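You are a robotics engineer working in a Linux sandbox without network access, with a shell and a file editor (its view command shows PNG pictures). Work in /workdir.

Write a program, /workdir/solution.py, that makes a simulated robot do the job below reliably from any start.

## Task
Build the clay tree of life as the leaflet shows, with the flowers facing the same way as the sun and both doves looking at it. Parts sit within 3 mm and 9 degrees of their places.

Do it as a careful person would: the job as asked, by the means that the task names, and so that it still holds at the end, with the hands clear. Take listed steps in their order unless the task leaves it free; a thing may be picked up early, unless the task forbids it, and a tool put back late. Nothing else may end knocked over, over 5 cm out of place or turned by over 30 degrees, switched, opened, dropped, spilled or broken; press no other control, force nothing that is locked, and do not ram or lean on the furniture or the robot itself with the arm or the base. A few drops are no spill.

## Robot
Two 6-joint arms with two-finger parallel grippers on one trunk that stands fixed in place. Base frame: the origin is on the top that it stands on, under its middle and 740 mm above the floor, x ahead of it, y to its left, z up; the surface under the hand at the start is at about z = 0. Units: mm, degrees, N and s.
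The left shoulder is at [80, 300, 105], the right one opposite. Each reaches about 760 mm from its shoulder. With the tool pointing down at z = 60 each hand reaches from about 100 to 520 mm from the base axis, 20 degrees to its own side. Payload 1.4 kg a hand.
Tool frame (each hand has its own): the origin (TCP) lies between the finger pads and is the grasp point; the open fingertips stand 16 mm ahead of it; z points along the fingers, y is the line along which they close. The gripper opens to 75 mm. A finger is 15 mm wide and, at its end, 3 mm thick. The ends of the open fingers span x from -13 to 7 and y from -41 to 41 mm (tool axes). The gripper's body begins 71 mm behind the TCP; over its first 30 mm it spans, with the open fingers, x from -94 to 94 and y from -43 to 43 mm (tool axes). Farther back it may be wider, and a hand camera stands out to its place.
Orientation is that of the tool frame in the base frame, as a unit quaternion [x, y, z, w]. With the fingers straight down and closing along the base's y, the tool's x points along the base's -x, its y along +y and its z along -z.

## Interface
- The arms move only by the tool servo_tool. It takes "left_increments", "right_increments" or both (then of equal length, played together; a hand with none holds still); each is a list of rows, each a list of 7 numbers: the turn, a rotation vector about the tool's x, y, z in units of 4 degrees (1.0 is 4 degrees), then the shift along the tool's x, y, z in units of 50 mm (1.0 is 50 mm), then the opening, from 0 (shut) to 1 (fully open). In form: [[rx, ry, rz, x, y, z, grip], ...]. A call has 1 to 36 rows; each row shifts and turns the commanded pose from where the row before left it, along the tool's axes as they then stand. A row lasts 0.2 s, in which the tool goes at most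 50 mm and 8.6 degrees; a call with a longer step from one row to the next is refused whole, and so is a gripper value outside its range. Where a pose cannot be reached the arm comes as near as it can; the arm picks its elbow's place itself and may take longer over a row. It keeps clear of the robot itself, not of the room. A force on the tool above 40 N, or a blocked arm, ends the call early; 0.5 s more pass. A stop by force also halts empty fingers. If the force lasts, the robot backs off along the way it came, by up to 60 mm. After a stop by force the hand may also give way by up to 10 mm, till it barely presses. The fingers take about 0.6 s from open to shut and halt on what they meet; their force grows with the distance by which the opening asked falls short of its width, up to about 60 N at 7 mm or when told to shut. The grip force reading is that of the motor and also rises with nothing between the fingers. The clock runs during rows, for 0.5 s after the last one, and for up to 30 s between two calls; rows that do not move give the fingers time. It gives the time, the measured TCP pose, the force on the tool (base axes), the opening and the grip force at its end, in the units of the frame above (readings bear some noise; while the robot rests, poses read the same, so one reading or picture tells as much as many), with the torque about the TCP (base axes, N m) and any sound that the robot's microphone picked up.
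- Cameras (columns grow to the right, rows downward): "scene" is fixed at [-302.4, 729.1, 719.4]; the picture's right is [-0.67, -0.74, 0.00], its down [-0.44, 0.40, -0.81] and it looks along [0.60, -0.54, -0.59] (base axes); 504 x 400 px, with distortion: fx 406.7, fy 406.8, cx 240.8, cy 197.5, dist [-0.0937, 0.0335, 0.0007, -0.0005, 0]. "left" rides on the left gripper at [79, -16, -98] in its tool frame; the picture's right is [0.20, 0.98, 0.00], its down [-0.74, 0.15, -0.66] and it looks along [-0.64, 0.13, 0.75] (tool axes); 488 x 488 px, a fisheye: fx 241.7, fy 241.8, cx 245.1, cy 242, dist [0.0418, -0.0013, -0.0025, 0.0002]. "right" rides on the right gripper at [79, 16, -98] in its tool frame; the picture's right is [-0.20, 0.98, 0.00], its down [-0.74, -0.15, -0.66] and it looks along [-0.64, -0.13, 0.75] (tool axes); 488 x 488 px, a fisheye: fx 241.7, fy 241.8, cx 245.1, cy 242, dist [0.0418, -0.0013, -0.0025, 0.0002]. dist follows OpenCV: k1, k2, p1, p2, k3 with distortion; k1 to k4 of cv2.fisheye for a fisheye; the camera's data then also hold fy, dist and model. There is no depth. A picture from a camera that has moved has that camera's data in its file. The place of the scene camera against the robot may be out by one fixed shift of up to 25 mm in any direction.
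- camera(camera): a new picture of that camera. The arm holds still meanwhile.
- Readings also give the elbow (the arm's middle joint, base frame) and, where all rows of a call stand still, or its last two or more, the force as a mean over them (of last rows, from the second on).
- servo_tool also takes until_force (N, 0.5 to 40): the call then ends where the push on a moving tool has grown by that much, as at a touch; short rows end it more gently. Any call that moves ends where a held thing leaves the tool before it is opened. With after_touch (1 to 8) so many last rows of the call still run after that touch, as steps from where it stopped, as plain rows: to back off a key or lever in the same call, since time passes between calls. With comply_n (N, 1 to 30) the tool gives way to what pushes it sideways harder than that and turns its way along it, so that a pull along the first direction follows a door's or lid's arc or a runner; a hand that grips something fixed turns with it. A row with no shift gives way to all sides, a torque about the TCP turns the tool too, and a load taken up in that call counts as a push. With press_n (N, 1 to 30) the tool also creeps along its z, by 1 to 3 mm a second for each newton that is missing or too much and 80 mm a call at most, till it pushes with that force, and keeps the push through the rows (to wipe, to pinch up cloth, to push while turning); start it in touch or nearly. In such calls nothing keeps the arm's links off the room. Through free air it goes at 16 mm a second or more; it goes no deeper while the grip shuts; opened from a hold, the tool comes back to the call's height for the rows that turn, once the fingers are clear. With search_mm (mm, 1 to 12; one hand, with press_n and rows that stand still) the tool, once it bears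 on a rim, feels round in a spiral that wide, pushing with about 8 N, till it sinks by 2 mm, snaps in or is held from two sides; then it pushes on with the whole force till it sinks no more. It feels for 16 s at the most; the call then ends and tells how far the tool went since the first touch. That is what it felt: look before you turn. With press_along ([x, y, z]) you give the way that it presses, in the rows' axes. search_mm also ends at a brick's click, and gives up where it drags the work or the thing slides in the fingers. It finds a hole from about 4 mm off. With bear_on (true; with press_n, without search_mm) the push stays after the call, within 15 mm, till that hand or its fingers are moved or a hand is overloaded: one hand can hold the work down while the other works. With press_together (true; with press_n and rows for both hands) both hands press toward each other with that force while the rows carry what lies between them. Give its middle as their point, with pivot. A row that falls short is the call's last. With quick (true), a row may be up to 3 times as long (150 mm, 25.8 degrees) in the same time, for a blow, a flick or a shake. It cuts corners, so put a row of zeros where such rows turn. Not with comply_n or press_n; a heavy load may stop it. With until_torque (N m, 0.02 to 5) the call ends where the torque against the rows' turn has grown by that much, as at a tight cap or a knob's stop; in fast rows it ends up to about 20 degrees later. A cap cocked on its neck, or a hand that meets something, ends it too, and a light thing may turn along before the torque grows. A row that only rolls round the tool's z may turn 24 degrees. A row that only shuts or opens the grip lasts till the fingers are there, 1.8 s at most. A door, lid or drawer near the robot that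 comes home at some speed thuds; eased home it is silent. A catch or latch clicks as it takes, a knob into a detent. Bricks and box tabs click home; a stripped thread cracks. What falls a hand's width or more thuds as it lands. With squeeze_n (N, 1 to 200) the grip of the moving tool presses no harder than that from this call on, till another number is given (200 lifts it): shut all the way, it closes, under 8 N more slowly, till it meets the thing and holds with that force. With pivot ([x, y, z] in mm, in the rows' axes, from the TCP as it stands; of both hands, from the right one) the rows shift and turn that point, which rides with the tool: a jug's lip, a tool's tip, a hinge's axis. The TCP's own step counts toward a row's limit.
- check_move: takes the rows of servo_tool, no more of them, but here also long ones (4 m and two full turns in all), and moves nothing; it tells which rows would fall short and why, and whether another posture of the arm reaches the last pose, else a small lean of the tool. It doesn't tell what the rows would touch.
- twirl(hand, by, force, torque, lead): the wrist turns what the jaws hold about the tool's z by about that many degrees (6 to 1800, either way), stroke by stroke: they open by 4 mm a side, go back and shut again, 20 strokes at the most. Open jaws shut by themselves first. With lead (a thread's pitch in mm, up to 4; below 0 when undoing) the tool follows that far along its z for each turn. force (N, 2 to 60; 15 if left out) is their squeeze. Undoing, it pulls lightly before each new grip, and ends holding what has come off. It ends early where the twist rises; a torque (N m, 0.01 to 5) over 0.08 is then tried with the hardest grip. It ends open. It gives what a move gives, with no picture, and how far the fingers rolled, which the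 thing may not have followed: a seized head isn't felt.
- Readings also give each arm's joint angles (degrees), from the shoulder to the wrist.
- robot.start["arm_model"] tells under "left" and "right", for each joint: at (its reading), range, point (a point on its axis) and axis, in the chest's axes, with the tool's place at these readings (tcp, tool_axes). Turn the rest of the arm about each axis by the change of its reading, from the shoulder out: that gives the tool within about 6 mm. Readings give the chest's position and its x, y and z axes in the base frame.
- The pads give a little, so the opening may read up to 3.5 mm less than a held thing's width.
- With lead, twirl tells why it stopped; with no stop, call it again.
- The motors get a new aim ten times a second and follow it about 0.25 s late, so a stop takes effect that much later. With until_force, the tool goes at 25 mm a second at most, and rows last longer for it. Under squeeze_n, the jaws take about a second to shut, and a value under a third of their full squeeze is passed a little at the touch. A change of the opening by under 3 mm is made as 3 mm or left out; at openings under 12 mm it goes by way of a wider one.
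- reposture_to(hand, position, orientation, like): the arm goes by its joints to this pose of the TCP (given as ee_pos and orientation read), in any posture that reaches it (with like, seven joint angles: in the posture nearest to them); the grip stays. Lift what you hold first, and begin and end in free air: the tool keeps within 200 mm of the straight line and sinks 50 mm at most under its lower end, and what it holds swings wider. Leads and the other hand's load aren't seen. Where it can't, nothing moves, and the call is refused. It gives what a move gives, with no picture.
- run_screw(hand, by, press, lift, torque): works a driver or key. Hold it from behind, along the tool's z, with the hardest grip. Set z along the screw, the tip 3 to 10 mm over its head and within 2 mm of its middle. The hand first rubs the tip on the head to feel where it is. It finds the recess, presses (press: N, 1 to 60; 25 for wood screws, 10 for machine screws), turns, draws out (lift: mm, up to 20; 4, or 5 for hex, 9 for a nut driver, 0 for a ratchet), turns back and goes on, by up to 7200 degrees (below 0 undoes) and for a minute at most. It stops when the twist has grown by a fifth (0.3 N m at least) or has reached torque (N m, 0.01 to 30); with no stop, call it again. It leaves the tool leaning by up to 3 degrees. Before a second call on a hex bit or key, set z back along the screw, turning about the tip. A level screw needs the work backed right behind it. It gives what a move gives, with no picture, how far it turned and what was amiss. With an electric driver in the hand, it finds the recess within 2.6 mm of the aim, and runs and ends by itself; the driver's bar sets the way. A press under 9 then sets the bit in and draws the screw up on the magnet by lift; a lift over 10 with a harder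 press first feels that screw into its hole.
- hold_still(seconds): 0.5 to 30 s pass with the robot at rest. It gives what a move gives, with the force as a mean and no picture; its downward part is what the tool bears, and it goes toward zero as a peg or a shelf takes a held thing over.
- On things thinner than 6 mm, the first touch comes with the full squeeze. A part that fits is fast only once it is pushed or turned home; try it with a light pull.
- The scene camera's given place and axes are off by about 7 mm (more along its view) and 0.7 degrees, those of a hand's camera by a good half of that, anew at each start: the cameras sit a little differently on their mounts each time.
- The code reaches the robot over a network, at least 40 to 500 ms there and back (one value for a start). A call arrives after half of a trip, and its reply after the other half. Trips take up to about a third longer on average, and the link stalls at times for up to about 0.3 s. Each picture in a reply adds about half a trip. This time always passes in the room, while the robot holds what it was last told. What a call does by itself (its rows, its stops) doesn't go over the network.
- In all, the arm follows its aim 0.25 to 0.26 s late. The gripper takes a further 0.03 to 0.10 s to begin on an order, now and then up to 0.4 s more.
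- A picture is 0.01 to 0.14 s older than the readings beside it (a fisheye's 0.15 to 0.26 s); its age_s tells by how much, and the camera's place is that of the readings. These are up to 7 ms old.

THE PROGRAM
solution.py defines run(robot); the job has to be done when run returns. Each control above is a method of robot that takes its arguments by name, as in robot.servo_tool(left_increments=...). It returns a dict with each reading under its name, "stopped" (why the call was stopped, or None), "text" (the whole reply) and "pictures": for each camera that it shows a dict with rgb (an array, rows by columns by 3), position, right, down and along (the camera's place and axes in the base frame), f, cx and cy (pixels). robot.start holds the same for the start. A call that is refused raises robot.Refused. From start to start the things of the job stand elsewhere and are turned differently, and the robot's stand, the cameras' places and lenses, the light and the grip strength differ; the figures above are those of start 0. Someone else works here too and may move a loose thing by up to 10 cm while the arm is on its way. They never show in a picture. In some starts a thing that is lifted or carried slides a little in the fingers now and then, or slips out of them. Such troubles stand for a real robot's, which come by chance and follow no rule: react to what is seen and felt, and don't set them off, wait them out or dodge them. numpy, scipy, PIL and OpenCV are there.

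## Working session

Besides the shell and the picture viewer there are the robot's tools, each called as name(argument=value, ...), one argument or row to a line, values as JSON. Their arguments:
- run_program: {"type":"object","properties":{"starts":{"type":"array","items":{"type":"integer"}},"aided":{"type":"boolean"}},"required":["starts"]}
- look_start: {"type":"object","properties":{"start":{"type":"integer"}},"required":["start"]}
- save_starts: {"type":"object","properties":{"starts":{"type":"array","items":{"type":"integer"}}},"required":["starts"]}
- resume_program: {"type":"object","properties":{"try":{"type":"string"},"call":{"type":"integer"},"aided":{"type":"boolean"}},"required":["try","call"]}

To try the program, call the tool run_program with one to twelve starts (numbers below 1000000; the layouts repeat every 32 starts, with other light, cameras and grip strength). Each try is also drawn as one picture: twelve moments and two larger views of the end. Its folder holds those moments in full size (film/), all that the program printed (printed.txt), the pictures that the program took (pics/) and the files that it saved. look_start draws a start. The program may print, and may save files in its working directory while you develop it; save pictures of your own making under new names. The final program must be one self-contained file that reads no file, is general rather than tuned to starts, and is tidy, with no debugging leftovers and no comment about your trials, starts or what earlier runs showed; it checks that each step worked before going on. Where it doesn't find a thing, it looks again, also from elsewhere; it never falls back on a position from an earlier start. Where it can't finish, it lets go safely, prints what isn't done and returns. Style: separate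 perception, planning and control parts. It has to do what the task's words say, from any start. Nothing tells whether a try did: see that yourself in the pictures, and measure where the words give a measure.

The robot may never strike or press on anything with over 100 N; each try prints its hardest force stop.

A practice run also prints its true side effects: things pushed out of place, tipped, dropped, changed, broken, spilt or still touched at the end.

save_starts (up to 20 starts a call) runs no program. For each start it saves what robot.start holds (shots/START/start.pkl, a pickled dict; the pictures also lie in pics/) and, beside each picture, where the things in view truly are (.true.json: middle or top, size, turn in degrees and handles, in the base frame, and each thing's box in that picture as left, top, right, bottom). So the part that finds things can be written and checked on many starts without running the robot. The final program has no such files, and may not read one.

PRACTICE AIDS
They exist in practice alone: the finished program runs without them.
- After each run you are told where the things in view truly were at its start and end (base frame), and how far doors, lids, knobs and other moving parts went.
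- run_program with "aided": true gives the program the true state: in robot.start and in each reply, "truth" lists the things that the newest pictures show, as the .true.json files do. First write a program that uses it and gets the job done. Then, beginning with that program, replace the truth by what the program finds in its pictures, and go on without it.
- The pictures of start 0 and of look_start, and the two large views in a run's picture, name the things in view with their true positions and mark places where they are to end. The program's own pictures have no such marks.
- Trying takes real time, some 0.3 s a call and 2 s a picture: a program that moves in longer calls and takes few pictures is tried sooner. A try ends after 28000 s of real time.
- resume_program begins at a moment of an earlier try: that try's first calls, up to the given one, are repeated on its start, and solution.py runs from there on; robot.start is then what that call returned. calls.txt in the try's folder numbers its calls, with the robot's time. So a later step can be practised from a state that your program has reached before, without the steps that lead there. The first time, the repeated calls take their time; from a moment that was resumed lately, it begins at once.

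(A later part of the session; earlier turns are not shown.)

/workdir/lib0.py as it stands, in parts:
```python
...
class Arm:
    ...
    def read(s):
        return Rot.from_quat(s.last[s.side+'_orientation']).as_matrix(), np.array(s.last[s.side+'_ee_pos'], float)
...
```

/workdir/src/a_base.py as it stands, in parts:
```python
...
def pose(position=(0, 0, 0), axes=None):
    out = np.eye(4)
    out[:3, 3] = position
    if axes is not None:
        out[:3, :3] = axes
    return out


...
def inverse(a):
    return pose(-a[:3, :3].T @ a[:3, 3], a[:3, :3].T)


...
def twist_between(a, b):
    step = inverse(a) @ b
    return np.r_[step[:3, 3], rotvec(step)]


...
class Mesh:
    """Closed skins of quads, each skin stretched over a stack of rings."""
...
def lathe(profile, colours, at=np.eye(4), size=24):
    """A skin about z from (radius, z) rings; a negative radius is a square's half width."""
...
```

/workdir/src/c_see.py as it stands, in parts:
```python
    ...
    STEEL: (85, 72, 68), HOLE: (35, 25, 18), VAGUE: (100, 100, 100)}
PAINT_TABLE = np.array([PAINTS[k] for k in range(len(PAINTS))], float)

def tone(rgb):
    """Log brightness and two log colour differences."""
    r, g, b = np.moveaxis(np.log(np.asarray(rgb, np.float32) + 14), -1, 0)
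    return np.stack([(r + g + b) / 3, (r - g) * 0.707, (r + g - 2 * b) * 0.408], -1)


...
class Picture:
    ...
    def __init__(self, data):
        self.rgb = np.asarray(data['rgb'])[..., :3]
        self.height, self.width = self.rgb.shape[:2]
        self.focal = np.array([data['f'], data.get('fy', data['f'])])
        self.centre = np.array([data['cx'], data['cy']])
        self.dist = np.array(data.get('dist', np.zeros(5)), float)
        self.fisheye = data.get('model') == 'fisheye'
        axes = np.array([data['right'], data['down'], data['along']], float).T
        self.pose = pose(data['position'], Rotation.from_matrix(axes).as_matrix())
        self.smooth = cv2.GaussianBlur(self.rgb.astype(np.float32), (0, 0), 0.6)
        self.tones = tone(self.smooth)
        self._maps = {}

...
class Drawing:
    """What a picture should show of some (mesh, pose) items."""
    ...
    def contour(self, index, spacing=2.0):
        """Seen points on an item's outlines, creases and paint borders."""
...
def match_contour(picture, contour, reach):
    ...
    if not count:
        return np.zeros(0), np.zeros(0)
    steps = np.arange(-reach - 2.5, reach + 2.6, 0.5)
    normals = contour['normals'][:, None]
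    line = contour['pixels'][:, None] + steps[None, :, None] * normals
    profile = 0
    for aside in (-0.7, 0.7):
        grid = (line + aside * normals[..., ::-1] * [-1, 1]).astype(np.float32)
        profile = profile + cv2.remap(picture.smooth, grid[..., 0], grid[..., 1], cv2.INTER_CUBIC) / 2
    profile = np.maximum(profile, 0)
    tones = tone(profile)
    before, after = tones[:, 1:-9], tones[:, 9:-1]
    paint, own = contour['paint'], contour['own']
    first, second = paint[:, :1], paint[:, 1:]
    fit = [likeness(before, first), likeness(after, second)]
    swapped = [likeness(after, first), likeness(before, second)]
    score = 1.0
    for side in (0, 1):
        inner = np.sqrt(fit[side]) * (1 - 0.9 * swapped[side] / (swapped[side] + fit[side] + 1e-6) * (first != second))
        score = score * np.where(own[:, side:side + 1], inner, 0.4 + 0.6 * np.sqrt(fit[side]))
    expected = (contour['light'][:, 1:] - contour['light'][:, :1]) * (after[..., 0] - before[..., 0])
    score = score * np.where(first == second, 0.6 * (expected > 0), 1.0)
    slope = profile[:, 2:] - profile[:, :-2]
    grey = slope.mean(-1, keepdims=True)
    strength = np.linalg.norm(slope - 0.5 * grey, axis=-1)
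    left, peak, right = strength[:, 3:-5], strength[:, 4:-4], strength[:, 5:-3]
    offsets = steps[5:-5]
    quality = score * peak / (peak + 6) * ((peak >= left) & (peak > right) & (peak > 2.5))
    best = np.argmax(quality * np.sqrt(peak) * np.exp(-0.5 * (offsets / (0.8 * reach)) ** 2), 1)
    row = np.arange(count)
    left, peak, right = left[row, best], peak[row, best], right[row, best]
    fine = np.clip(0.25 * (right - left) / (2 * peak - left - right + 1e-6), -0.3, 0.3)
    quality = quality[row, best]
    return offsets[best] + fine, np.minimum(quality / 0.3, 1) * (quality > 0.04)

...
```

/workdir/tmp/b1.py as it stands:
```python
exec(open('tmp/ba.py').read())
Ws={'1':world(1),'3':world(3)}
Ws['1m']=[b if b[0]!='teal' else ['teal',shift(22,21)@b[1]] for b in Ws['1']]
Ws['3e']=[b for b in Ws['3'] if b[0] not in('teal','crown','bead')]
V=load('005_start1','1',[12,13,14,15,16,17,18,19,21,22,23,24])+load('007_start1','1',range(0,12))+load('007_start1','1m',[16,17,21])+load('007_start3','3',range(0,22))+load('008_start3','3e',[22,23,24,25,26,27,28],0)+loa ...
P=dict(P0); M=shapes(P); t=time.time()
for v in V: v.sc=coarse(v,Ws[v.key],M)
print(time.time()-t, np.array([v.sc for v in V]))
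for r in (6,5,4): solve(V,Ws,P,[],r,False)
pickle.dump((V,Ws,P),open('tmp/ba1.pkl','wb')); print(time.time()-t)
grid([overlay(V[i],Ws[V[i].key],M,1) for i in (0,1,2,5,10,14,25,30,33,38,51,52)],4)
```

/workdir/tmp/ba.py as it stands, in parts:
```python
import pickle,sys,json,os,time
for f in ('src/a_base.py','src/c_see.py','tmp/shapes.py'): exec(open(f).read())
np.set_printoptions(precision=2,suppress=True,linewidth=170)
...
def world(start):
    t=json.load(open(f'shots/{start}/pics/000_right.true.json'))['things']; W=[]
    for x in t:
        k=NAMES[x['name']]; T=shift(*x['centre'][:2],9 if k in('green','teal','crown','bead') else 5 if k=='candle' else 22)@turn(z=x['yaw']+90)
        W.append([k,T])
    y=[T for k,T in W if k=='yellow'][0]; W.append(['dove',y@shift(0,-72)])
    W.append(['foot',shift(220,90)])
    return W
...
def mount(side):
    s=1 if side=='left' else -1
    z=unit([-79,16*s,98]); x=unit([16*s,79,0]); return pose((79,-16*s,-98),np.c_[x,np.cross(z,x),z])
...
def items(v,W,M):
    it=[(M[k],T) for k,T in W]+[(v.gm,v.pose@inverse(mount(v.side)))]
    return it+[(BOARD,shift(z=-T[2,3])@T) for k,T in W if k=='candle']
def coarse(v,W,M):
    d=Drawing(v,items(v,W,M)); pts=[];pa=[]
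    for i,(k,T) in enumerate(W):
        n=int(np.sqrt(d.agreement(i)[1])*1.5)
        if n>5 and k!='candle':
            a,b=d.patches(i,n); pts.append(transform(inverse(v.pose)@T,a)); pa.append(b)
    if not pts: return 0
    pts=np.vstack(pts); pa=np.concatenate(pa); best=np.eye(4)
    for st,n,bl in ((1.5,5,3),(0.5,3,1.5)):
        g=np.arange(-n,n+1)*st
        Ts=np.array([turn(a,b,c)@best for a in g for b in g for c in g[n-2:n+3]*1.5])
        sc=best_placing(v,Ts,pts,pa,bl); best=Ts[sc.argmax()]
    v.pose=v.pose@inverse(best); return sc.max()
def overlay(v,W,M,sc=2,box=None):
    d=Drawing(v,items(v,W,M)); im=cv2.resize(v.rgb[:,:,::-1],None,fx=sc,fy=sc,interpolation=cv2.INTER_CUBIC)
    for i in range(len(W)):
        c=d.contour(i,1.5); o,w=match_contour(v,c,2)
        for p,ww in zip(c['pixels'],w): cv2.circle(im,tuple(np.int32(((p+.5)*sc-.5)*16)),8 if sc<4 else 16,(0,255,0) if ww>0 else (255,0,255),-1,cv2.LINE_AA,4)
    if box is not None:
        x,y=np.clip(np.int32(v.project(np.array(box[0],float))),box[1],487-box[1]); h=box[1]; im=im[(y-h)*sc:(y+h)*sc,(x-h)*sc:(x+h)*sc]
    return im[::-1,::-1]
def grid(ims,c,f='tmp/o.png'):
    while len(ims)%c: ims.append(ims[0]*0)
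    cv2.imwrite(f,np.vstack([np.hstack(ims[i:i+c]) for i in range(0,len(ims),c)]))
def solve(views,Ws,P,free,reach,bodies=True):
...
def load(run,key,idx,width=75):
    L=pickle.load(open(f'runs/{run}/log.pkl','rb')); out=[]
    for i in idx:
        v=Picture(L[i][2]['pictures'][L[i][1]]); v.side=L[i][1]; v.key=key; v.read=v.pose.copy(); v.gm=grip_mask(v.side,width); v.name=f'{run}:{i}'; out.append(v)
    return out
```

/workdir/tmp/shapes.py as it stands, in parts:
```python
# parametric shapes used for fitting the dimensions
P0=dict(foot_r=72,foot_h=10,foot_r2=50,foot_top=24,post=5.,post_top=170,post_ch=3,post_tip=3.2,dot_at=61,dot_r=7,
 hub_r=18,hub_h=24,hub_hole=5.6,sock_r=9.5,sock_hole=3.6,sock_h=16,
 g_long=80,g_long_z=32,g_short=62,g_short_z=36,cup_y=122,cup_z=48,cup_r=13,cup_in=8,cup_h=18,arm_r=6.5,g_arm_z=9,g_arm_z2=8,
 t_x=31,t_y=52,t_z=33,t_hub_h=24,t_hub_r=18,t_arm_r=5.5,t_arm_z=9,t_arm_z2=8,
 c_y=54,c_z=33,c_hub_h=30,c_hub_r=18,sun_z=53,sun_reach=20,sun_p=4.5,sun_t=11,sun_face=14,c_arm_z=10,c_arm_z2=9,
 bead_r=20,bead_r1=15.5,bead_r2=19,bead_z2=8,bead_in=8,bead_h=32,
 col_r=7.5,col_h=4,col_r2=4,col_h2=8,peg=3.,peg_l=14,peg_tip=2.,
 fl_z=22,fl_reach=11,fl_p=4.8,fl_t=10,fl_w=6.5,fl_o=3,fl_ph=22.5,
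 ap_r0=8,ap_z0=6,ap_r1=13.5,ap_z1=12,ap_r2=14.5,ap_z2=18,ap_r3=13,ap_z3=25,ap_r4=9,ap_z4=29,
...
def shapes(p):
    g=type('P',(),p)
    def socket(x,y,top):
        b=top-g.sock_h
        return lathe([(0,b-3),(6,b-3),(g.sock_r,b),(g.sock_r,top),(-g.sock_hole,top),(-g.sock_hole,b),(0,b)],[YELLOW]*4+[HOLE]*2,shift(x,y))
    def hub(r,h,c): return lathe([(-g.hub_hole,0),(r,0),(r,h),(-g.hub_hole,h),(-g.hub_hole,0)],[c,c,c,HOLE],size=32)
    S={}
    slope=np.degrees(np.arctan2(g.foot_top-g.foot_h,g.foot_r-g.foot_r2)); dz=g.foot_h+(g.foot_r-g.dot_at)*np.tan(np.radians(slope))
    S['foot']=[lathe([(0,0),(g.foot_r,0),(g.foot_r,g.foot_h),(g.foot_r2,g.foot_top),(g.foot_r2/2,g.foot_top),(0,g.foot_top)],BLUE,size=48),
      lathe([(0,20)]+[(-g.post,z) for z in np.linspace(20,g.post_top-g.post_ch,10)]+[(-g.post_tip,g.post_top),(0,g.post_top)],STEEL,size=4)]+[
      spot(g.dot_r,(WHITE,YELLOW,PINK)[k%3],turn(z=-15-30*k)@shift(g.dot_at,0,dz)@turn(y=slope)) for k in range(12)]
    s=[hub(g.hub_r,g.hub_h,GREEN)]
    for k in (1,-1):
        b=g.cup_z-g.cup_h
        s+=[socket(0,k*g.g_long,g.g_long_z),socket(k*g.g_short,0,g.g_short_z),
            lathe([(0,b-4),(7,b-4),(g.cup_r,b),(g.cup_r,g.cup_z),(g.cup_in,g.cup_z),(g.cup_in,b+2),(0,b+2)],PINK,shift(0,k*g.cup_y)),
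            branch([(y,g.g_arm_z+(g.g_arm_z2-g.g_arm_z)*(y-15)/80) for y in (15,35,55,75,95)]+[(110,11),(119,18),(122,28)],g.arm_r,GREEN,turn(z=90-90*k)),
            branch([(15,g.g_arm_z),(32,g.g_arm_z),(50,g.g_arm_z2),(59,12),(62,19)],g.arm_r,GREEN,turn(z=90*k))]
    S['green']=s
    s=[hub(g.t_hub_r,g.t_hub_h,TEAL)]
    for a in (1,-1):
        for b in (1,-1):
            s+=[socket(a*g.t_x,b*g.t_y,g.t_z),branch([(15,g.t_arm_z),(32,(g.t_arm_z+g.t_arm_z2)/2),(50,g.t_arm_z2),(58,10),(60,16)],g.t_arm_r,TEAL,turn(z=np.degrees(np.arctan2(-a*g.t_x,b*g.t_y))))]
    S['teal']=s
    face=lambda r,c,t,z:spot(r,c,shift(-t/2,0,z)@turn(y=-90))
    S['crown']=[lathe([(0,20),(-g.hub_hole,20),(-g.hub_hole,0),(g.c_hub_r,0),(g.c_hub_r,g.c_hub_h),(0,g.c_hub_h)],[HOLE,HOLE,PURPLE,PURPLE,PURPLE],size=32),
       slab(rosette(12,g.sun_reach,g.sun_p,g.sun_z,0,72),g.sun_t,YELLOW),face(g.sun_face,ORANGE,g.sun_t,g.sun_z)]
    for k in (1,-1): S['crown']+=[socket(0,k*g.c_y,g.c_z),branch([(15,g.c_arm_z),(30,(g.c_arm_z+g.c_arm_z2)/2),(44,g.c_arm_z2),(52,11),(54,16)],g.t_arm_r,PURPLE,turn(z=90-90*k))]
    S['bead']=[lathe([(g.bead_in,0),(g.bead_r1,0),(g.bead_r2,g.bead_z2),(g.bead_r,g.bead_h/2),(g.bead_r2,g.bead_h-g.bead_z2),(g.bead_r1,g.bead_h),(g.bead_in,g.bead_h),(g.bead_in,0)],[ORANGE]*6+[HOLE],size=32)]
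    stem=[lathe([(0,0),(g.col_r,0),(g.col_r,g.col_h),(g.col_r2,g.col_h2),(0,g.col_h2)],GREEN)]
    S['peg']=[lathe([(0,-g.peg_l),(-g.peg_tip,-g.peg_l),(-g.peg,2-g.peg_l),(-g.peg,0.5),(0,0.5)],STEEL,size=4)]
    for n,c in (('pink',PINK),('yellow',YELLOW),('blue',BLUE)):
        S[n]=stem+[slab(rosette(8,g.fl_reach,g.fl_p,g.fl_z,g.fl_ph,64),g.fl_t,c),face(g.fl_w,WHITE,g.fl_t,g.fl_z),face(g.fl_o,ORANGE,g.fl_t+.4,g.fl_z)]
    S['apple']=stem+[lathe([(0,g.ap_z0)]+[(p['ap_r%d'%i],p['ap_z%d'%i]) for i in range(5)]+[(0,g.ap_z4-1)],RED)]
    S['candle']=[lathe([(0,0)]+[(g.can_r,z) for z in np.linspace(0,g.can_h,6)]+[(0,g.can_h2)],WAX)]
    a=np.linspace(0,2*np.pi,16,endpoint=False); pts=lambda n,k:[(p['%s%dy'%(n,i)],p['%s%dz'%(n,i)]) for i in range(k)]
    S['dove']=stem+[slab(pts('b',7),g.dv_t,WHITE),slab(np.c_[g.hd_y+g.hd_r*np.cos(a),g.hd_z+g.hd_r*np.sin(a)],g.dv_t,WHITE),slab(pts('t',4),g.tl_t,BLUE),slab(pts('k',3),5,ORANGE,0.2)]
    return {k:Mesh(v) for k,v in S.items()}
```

View /workdir/tmp/o.png

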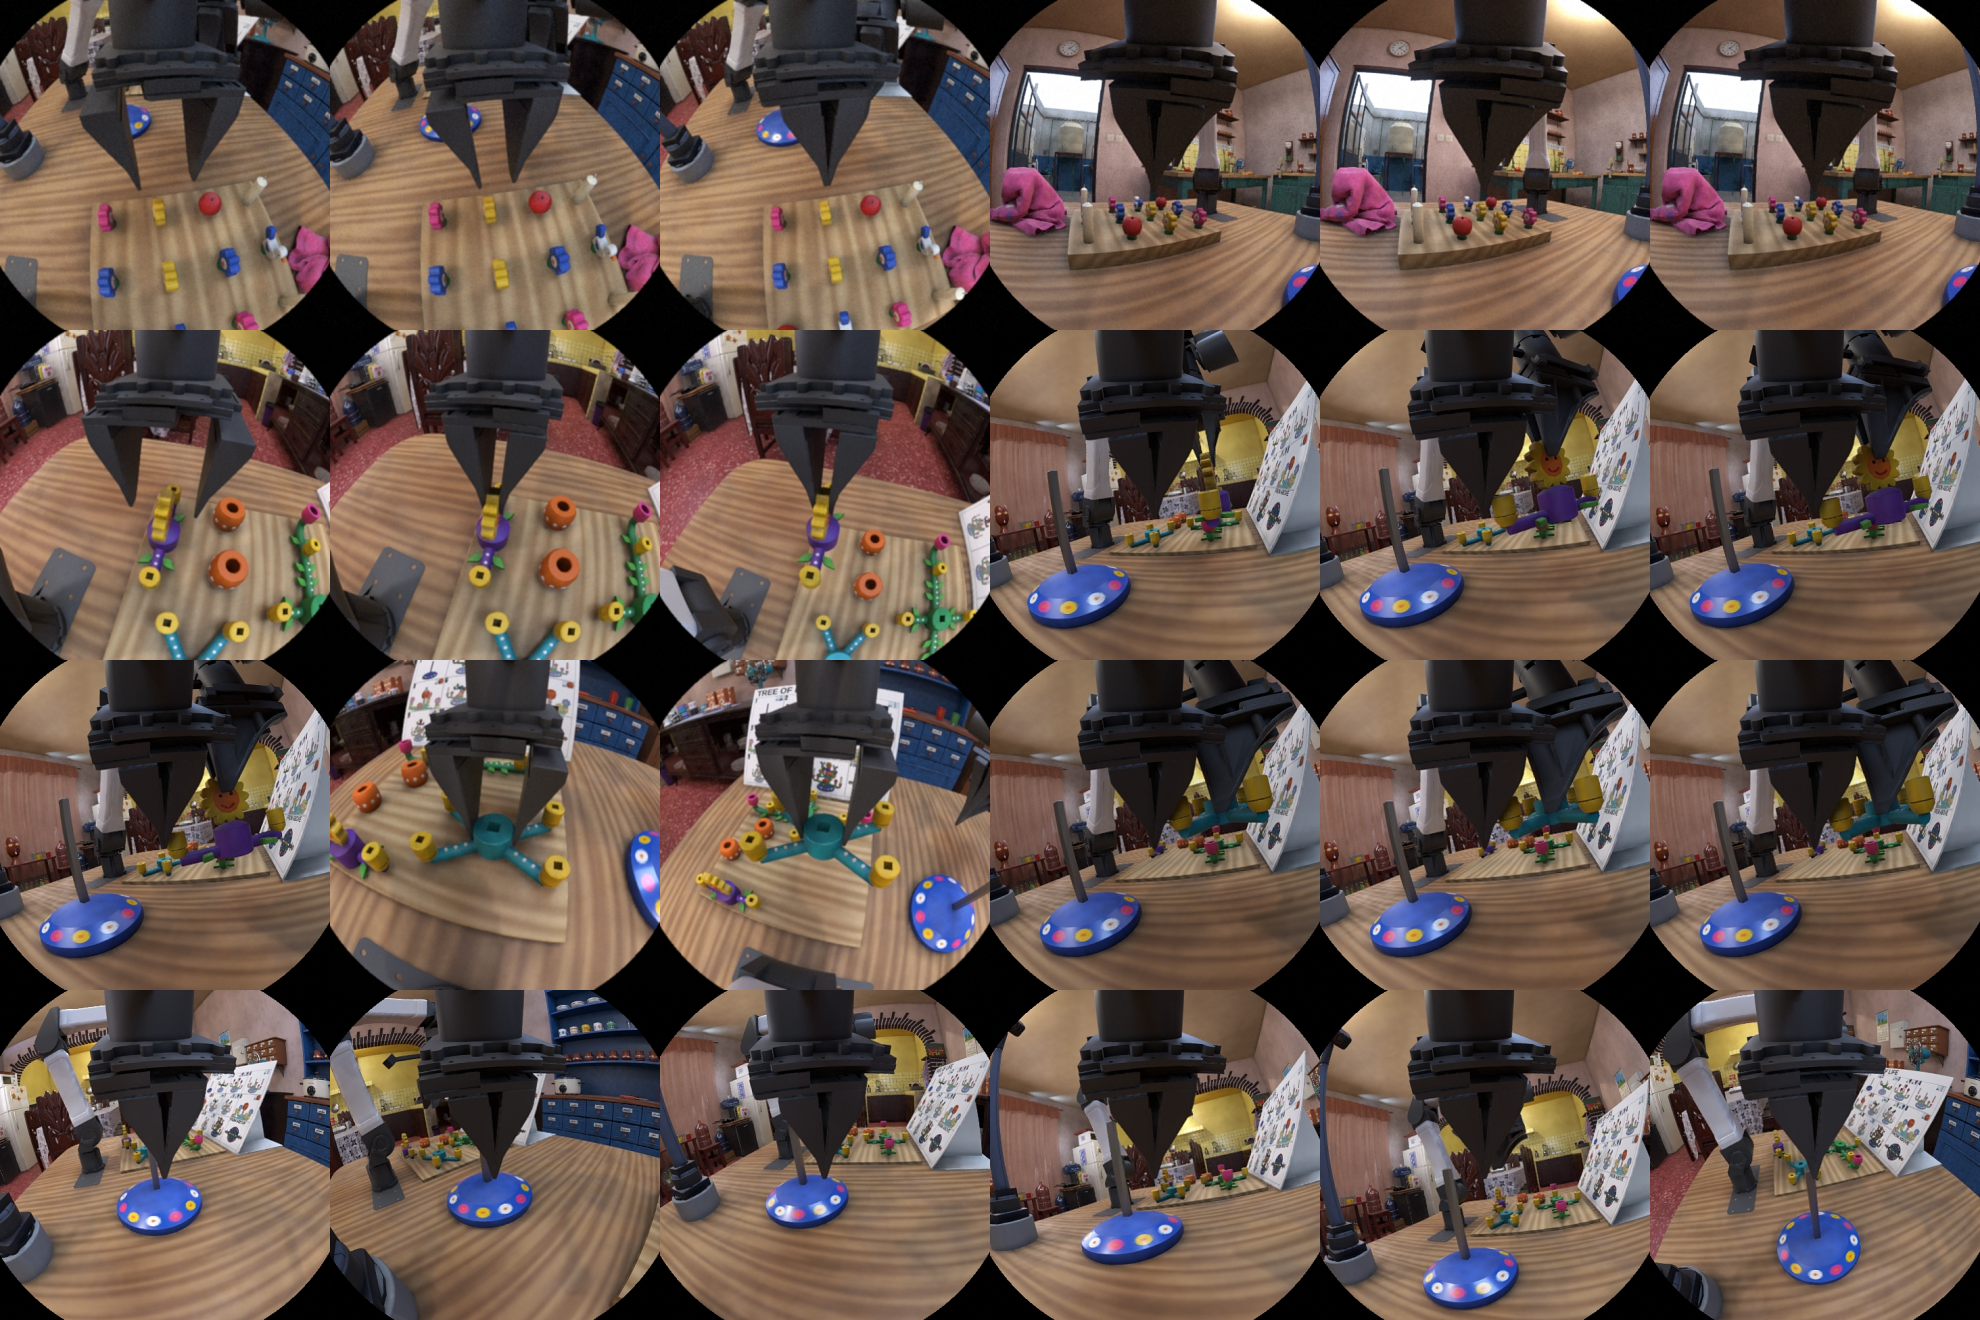

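```bash
cd /workdir; sed -i 's/for k,T in W/for k,T,*_ in W/g; s/for i,(k,T) in enumerate(W)/for i,(k,T,*_) in enumerate(W)/' tmp/ba.py
python3 - <<'E'
s=open('tmp/b1.py').read()
s=s.replace("pickle.dump","for r in (5,4,4,3,3,2,2): solve(V,Ws,P,list(P),r)\nM=shapes(P); print({k:round(float(v),1) for k,v in P.items()})\nfor v in V: v._maps={}\npickle.dump")
s=s.replace("(0,1,2,5,10,14,25,30,33,38,51,52)],4)","(1,2,5,14,30,52)],3)")
open('tmp/b1.py','w').write(s)
E
python3 tmp/b1.py
```

```text
15.921643257141113 [0.58 0.54 0.61 0.47 0.56 0.56 0.53 0.47 0.55 0.54 0.59 0.55 0.44 0.42 0.6  0.4  0.48 0.46 0.36 0.52 0.38 0.49 0.51 0.47 0.49 0.49 0.55 0.57 0.6  0.55 0.49 0.51 0.52
 0.47 0.58 0.55 0.59 0.58 0.54 0.57 0.57 0.57 0.58 0.49 0.58 0.52 0.58 0.52 0.5  0.67 0.66 0.58 0.62 0.62 0.65 0.47 0.48 0.43]
reach 6 n 55640 mad 1.715
reach 5 n 57302 mad 0.999
reach 4 n 57286 mad 0.818
reach 5 n 58190 mad 0.796
reach 4 n 58327 mad 0.405
reach 4 n 59653 mad 0.354
reach 3 n 59220 mad 0.33
reach 3 n 59197 mad 0.323
reach 2 n 57920 mad 0.306
reach 2 n 57884 mad 0.299
{'foot_r': 72.1, 'foot_h': 12.8, 'foot_r2': 48.3, 'foot_top': 25.7, 'post': 5.0, 'post_top': 168.7, 'post_ch': 2.3, 'post_tip': 4.9, 'dot_at': 60.9, 'dot_r': 8.2, 'hub_r': 17.7, 'hub_h': 25.5, 'hub_hole': 5.1, 'sock_r': 9.4, 'sock_hole': 3.0, 'sock_h': 18.2, 'g_long': 80.1, 'g_long_z': 32.4, 'g_short': 62.0, 'g_short_z': 32.4, 'cup_y': 123.0, 'cup_z': 48.2, 'cup_r': 12.0, 'cup_in': 7.2, 'cup_h': 16.0, 'arm_r': 6.1, 'g_arm_z': 6.8, 'g_arm_z2': 6.5, 't_x': 31.0, 't_y': 52.0, 't_z': 32.2, 't_hub_h': 25.4, 't_hub_r': 17.7, 't_arm_r': 5.9, 't_arm_z': 6.5, 't_arm_z2': 6.4, 'c_y': 54.2, 'c_z': 32.1, 'c_hub_h': 25.0, 'c_hub_r': 18.0, 'sun_z': 51.9, 'sun_reach': 21.1, 'sun_p': 3.9, 'sun_t': 10.8, 'sun_face': 12.6, 'c_arm_z': 8.4,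 'c_arm_z2': 5.5, 'bead_r': 19.5, 'bead_r1': 16.1, 'bead_r2': 18.9, 'bead_z2': 5.0, 'bead_in': 7.5, 'bead_h': 31.7, 'col_r': 7.4, 'col_h': 2.5, 'col_r2': 5.3, 'col_h2': 7.9, 'peg': 3.0, 'peg_l': 14.0, 'peg_tip': 2.0, 'fl_z': 21.5, 'fl_reach': 11.1, 'fl_p': 4.4, 'fl_t': 11.6, 'fl_w': 6.2, 'fl_o': 2.2, 'fl_ph': 21.0, 'ap_r0': 10.7, 'ap_z0': 8.6, 'ap_r1': 12.6, 'ap_z1': 12.4, 'ap_r2': 14.3, 'ap_z2': 17.7, 'ap_r3': 13.5, 'ap_z3': 25.7, 'ap_r4': 9.0, 'ap_z4': 30.9, 'can_r': 7.0, 'can_h': 67.8, 'can_h2': 73.4, 'dv_t': 10.7, 'hd_y': -11.1, 'hd_z': 26.8, 'hd_r': 6.7, 'b0y': -9.4, 'b0z': 5.8, 'b1y': -13.8, 'b1z': 12.4, 'b2y': -14.5, 'b2z': 22.0, 'b3y': 0.1, 'b3z': 22.1, 'b4y': 11.9, 'b4z': 21.5, 'b5y': 11.4, 'b5z': 10.6, 'b6y': 8.4, 'b6z': 6.2, 't0y': 7.3, 't0z': 21.0, 't1y': 18.1, 't1z': 33.1, 't2y': 24.0, 't2z': 23.9, 't3y': 13.2, 't3z': 14.3, 'tl_t': 8.2, 'k0y': -17.5, 'k0z': 29.6, 'k1y': -23.9, 'k1z': 26.7, 'k2y': -18.6, 'k2z': 25.9}
86.52662801742554
```

```bash
cd /workdir; cat > tmp/b2.py <<'E'
exec(open('tmp/ba.py').read())
V,Ws,P=pickle.load(open('tmp/ba1.pkl','rb')); M=shapes(P)
N={v.name:v for v in V}
def o(n,T,h=40): v=N[n]; return cv2.resize(overlay(v,Ws[v.key],M,5,(T,h)),(400,400),interpolation=cv2.INTER_AREA)
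grid([o('007_start1:2',[354,370,25],50),o('007_start1:7',[361,470,35],50),o('007_start1:17',[231,331,25],70),o('008_start3:0',[161,453,45],60),o('007_start1:1',[237,422,25],40),
 o('007_start3:3',[379,-265,36],30),o('007_start3:11',[317,-258,40],30),o('007_start3:11',[387,-193,50],40),o('007_start3:19',[325,-186,36],30),o('007_start3:19',[256,-251,40],30),
 o('008_start3:25',[220,90,20],80),o('008_start3:26',[220,90,160],25),o('008_start3:27',[220,90,60],80),o('007_start3:0',[379,-265,36],35),o('007_start3:10',[379,-265,36],30)],5)
for v in V[::3]:
    a=v.read@inverse(mount(v.side)); b=v.pose@inverse(mount(v.side))
    print(v.name,v.side,a[:3,3].round(),'dp',(b[:3,3]-a[:3,3]).round(1),'tool',twist_between(a,b)[:3].round(1),np.degrees(twist_between(a,b)[3:]).round(1),np.median(np.abs(v.res)).round(2))
E
python3 tmp/b2.py
```

```text
005_start1:12 left [423. 369. 133.] dp [2.6 2.1 1.3] tool [-2.7  2.1 -1.3] [ 1.3 -4.3  1.2] 0.2
005_start1:15 left [300. 461. 112.] dp [1.6 5.7 0.9] tool [-1.6  5.7 -0.9] [ 0.1 -4.6  1. ] 0.26
005_start1:18 right [ 273. -230.  110.] dp [-4.7  1.5  4.4] tool [ 4.6  1.5 -4.5] [ 0.5  1.3 -2.6] 0.45
005_start1:22 right [231.  -1. 220.] dp [-3.4 -6.9 -3.4] tool [ 8.3 -0.6 -1.1] [ 0.7  1.9 -3.3] 0.3
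007_start1:0 left [402. 377. 127.] dp [2.5 3.1 1.1] tool [-2.6  3.1 -1. ] [ 1.1 -4.2  1. ] 0.23
007_start1:3 left [373. 360. 119.] dp [3.5 0.5 6. ] tool [-4.   3.  -4.9] [-2.4 -3.5  2.1] 0.28
007_start1:6 left [361. 460. 124.] dp [-1.8  4.2  6.1] tool [-4.1  4.1 -4.9] [ 3.  -3.   0.8] 0.23
007_start1:9 left [359. 398. 125.] dp [ 3.1 -3.4  3.5] tool [-3.8  3.1 -3. ] [-3.9 -1.6  1.4] 0.27
007_start1:16 left [216. 332. 121.] dp [-1.2 -0.3  3.9] tool [-0.6  0.7 -4. ] [ 3.4 -2.   0.1] 0.31
007_start3:0 right [ 397. -225.  112.] dp [-1.8 -5.5  1.3] tool [ 4.2 -1.3 -4. ] [-1.  -0.   0.8] 0.27
007_start3:3 right [ 381. -258.  114.] dp [-2.6  2.9 -0. ] tool [ 3.1 -0.1 -2.3] [ 0.6  0.8 -0.8] 0.29
007_start3:6 right [ 369. -209.  116.] dp [ 3.9 -5.1  2.9] tool [ 4.8 -0.9 -5. ] [-0.4 -1.2  0.6] 0.3
007_start3:9 right [ 276. -299.  112.] dp [-3.5  0.5 -0. ] tool [ 3.   0.4 -1.8] [-0.7  0.7  0.2] 0.32
007_start3:12 right [ 257. -314.  115.] dp [2.4 5.4 2.1] tool [ 3.1  2.5 -4.9] [ 0.7  0.1 -0.2] 0.38
007_start3:15 right [ 307. -216.  113.] dp [ 2.  -1.1  5.9] tool [-1.2 -0.5 -6.2] [-0.6  0.7 -0. ] 0.37
007_start3:18 right [ 260. -210.  113.] dp [-3.5 -2.1 -1.3] tool [ 3.1 -2.8 -1. ] [ 0.3  1.  -0.8] 0.42
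007_start3:21 right [ 256. -167.  122.] dp [ 4.6 -6.   3.4] tool [ 4.5 -1.9 -6.7] [-0.6 -1.2  0.8] 0.34
008_start3:24 right [299.  -0. 122.] dp [ 3.9 -8.8  0.5] tool [ 8.   0.8 -5.3] [-1.1 -0.2  0.6] 0.31
008_start3:27 right [218.  62. 207.] dp [ 3.1 -9.5 -1.6] tool [ 9.4 -3.1 -2. ] [-0.8  0.9  0.1] 0.38
008_start3:1 left [160. 455.  87.] dp [ 1.  -5.9  6. ] tool [ 5.7 -0.7 -6.2] [ 0.9 -0.4 -2. ] 0.26
```

View /workdir/tmp/o.png

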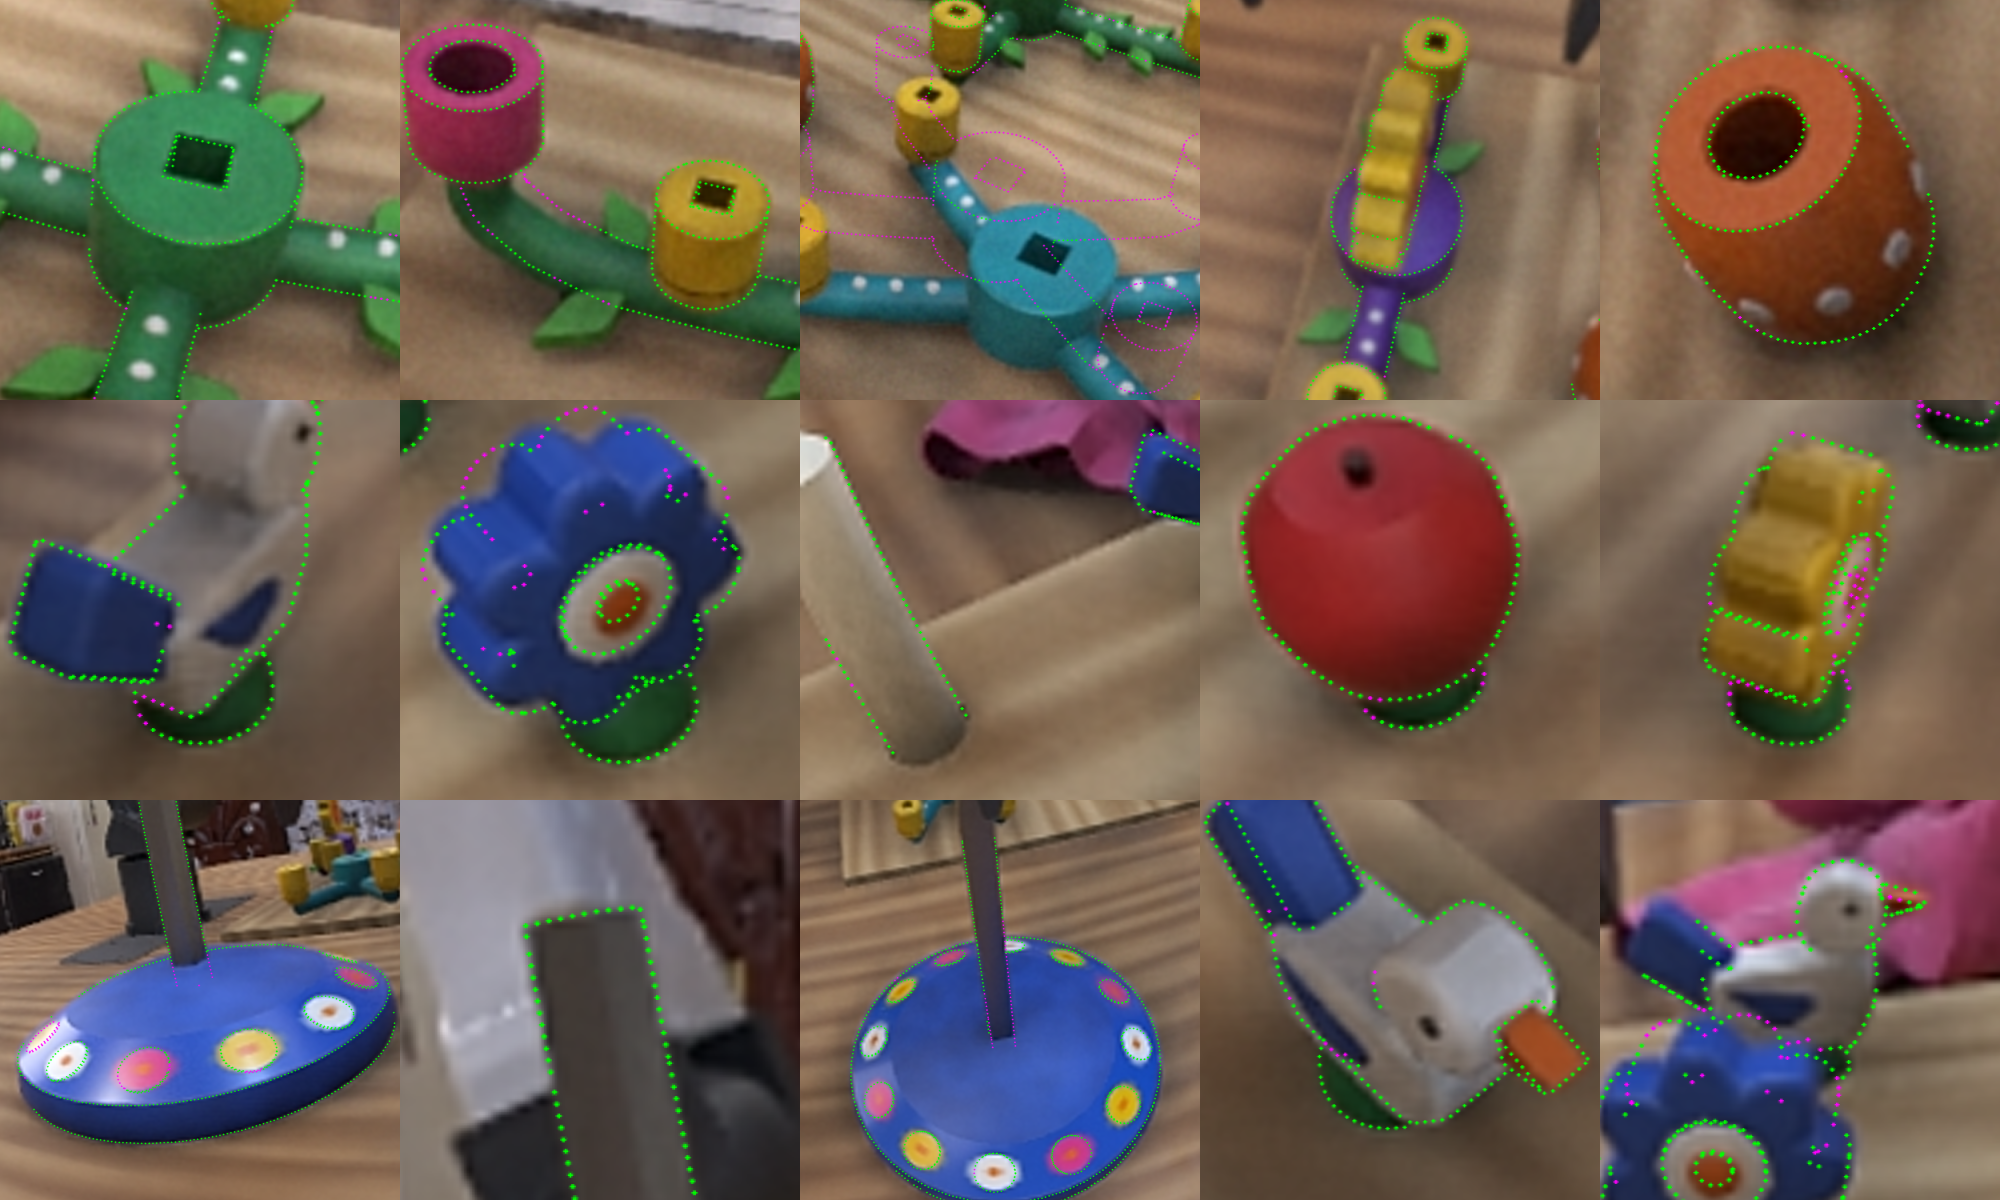

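```bash
cd /workdir; python3 - <<'E'
s=open('tmp/shapes.py').read()
s=s.replace("(g.foot_r2/2,g.foot_top),(0,g.foot_top)]","(g.foot_r3,g.foot_z3),(0,g.foot_z3)]").replace("foot_top=24,","foot_top=25.7,foot_r3=18,foot_z3=30,")
s=s.replace("(110,11),(119,18),(122,28)]","(108,g.ga1),(g.ga2y,g.ga2),(g.ga3y,g.ga3),(123,34)]").replace("(59,12),(62,19)]","(58,g.gb1),(62,15)]")
s=s.replace("(58,10),(60,16)]","(57,g.ta1),(60,15)]").replace("(52,11),(54,16)]","(51,g.ca1),(54,15)]")
s=s.replace("fl_ph=22.5,","fl_ph=0,ga1=8,ga2y=118,ga2=13,ga3y=123,ga3=22,gb1=8,ta1=8,ca1=8,sock_b=3,sock_rb=6,")
s=s.replace("[(0,b-3),(6,b-3),","[(0,b-g.sock_b),(g.sock_rb,b-g.sock_b),").replace("[(0,b-4),(7,b-4),(g.cup_r,b)","[(0,b-0.5),(7,b-0.5),(g.cup_r,b)")
s=s.replace("lathe([(0,20)]+[(-g.post,z) for z in np.linspace(20,","lathe([(0,29.5)]+[(-g.post,z) for z in np.linspace(29.5,")
s=s.replace("face(g.fl_o,ORANGE,g.fl_t+.4,g.fl_z)","face(g.fl_o,ORANGE,g.fl_t+g.fl_o2,g.fl_z)").replace("fl_o=3,","fl_o=3,fl_o2=1.5,fl_w2=1.,").replace("face(g.fl_w,WHITE,g.fl_t,","face(g.fl_w,WHITE,g.fl_t+g.fl_w2,")
s=s.replace("[(0,-0.4),","[(0,-1),")
open('tmp/shapes.py','w').write(s)
s=open('src/c_see.py').read()
s=s.replace("""        self.smooth = cv2.GaussianBlur(self.rgb.astype(np.float32), (0, 0), 0.6)
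        self.tones = tone(self.smooth)
""","""        self.linear = cv2.GaussianBlur((self.rgb.astype(np.float32) / 255) ** GAMMA, (0, 0), 0.6)
        self.tones = tone(255 * self.linear ** (1 / GAMMA))
""").replace("cv2.remap(picture.smooth,","cv2.remap(picture.linear,").replace("""    profile = np.maximum(profile, 0)
    tones = tone(profile)
""","""    coded = 255 * np.maximum(profile, 0) ** (1 / GAMMA)
    tones = tone(coded)
""").replace("""    left, peak, right = strength[:, 3:-5], strength[:, 4:-4], strength[:, 5:-3]
""","""    level = np.maximum(profile[:, 1:-9] + profile[:, 9:-1], 0).mean(-1) / 2 + 0.003
    scale = 255 / GAMMA * level ** (1 / GAMMA - 1)
    left, peak, right = strength[:, 3:-5] * scale, strength[:, 4:-4] * scale, strength[:, 5:-3] * scale
""").replace("PAINT_TABLE = np","GAMMA = 2.2\nPAINT_TABLE = np")
open('src/c_see.py','w').write(s)
E
cat > tmp/b3.py <<'E'
exec(open('tmp/ba.py').read())
GAMMA=float(sys.argv[1])
V,Ws,P=pickle.load(open('tmp/ba1.pkl','rb'))
for k,v in P.items():
    if k not in('fl_ph','fl_o','fl_z','fl_reach','fl_p','post_tip','post_ch','post_top','ap_r0','ap_z0'): P0[k]=v
P=dict(P0)
for v in V:
    if v.key=='1m': v.key='1'
    v.linear=cv2.GaussianBlur((v.rgb.astype(np.float32)/255)**GAMMA,(0,0),0.6)
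del Ws['1m']
for r in (4,3,3,2,2,2): solve(V,Ws,P,[k for k in P if k not in ('fl_ph',)],r)
print(' '.join('%s=%.1f'%kv for kv in P.items()))
pickle.dump((V,Ws,P),open(f'tmp/ba2_{GAMMA}.pkl','wb'))
E
export OMP_NUM_THREADS=1; python3 tmp/b3.py 1.0 | tail -2 > tmp/g1.txt & python3 tmp/b3.py 2.2 | tail -2; wait; cat tmp/g1.txt | cut -c1-900
```

```text
reach 2 n 58302 mad 0.306
foot_r=72.0 foot_h=13.5 foot_r2=49.3 foot_top=25.9 foot_r3=18.0 foot_z3=30.0 post=5.1 post_top=170.2 post_ch=1.6 post_tip=3.9 dot_at=60.9 dot_r=7.8 hub_r=17.8 hub_h=25.6 hub_hole=5.3 sock_r=9.3 sock_hole=3.2 sock_h=18.5 g_long=80.2 g_long_z=32.3 g_short=62.2 g_short_z=32.3 cup_y=123.3 cup_z=48.1 cup_r=12.0 cup_in=7.5 cup_h=16.2 arm_r=6.3 g_arm_z=6.4 g_arm_z2=6.4 t_x=31.1 t_y=52.1 t_z=32.6 t_hub_h=26.0 t_hub_r=17.5 t_arm_r=6.1 t_arm_z=6.6 t_arm_z2=6.8 c_y=54.3 c_z=32.6 c_hub_h=25.8 c_hub_r=18.0 sun_z=52.2 sun_reach=21.2 sun_p=3.9 sun_t=10.8 sun_face=12.8 c_arm_z=7.5 c_arm_z2=6.5 bead_r=19.7 bead_r1=16.1 bead_r2=19.3 bead_z2=6.0 bead_in=7.9 bead_h=32.1 col_r=7.5 col_h=2.9 col_r2=5.2 col_h2=6.8 peg=3.0 peg_l=14.0 peg_tip=2.0 fl_z=20.9 fl_reach=9.7 fl_p=5.9 fl_t=10.8 fl_w=6.4 fl_o=3.2 fl_o2=2.0 fl_w2=0.8 fl_ph=0.0 ga1=6.5 ga2y=120.5 ga2=12.5 ga3y=123.3 ga3=17.8 gb1=5.4 ta1=5.8 ca1=5.1 sock_b=2.7 sock_rb=7.3 ap_r0=9.3 ap_z0=7.6 ap_r1=12.0 ap_z1=10.3 ap_r2=14.5 ap_z2=18.1 ap_r3=13.6 ap_z3=26.1 ap_r4=8.9 ap_z4=31.3 can_r=7.0 can_h=67.9 can_h2=73.3 dv_t=10.8 hd_y=-11.1 hd_z=26.9 hd_r=6.6 b0y=-9.6 b0z=6.4 b1y=-13.6 b1z=12.1 b2y=-14.7 b2z=22.6 b3y=0.9 b3z=22.0 b4y=11.6 b4z=21.8 b5y=10.9 b5z=9.4 b6y=8.4 b6z=6.7 t0y=7.0 t0z=21.2 t1y=18.0 t1z=33.5 t2y=24.2 t2z=24.2 t3y=12.5 t3z=13.8 tl_t=8.2 k0y=-17.3 k0z=30.0 k1y=-24.0 k1z=26.9 k2y=-18.7 k2z=25.7
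reach 2 n 58496 mad 0.271
foot_r=72.1 foot_h=12.7 foot_r2=48.7 foot_top=25.3 foot_r3=18.0 foot_z3=30.0 post=5.0 post_top=168.7 post_ch=1.3 post_tip=4.5 dot_at=60.9 dot_r=8.2 hub_r=17.8 hub_h=24.6 hub_hole=5.1 sock_r=9.4 sock_hole=3.0 sock_h=17.7 g_long=80.2 g_long_z=31.5 g_short=62.0 g_short_z=31.6 cup_y=123.2 cup_z=47.3 cup_r=12.0 cup_in=7.2 cup_h=16.0 arm_r=6.1 g_arm_z=5.8 g_arm_z2=5.8 t_x=31.1 t_y=52.1 t_z=31.8 t_hub_h=24.9 t_hub_r=17.8 t_arm_r=6.0 t_arm_z=6.1 t_arm_z2=6.2 c_y=54.2 c_z=31.9 c_hub_h=24.8 c_hub_r=18.0 sun_z=51.7 sun_reach=21.2 sun_p=3.8 sun_t=10.8 sun_face=12.7 c_arm_z=7.7 c_arm_z2=5.8 bead_r=19.5 bead_r1=16.3 bead_r2=18.9 bead_z2=4.6 bead_in=7.5 bead_h=31.2 col_r=7.4 col_h=2.3 col_r2=5.3 col_h2=6.7 peg=3.0 peg_l=14.0 peg_tip=2.0 fl_z=20.6 fl_reach=8.8 fl_p=6.9 fl_t=10.7 fl_w=6.5 fl_o=3.0 fl_o2=2.1 fl_w2=0.8 fl_ph=0.0 ga1=5.9 ga2y=120.2 ga2=11.9 ga3y=123.2 ga3=17.5 gb1=4.9 ta1=5.0 ca1=4.4 sock_b
```

```bash
cd /workdir; sed -i 's/^GAMMA = 2.2/GAMMA = 1.7/' src/c_see.py; cat > tmp/f1.py <<'E'
exec(open('tmp/ba.py').read())
F0=dict(tz=16,txf=7,txb=-8,tt=3,ti=0,bz=-55,bxf=7,bxb=-85,bt=20,btb=10,bi=1,mz=-20,mxb=-45,mt=11,mxf=7)
def fingers(p,w):
    g=type('P',(),p); out=[]
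    for k in (1,-1):
        def ring(z,xf,xb,t,tb,i): return np.array([(xf,k*(w/2+i),z),(xf,k*(w/2+t),z),(xb,k*(w/2+tb),z),(xb,k*(w/2+i),z)])
        a=ring(g.tz,g.txf,g.txb,g.tt,g.tt,g.ti); b=ring(g.bz,g.bxf,g.bxb,g.bt,g.btb,g.bi); m=ring(g.mz,g.mxf,g.mxb,g.mt,g.mt/2+1,(g.ti+g.bi)/2)
        out.append(([a*0+a.mean(0)]+[a+(m-a)*u for u in np.linspace(0,1,4)]+[m+(b-m)*u for u in np.linspace(0,1,4)[1:]]+[b*0+b.mean(0)],GREY))
    return Mesh(out)
if __name__=='__main__':
    ims=[]
    for run,i,w in (('005_start1',12,75),('007_start3',3,75),('006_start3',6,30),('008_start3',23,0)):
        v=load(run,0,[i])[0]; print(v.side); v.pose=mount(v.side)
        d=Drawing(v,[(fingers(F0,w),np.eye(4))]); c=d.contour(0,3); sc=3
        im=cv2.resize((255*(v.rgb[:,:,::-1]/255)**0.55).astype(np.uint8),None,fx=sc,fy=sc,interpolation=cv2.INTER_CUBIC)
        for p in c['pixels']: cv2.circle(im,tuple(np.int32(((p+.5)*sc-.5)*16)),16,(0,255,0),-1,cv2.LINE_AA,4)
        ims.append(im[::-1,::-1][90*sc:310*sc,85*sc:415*sc])
    grid(ims,2)
E
python3 tmp/f1.py
```

```text
left
right
right
right
```

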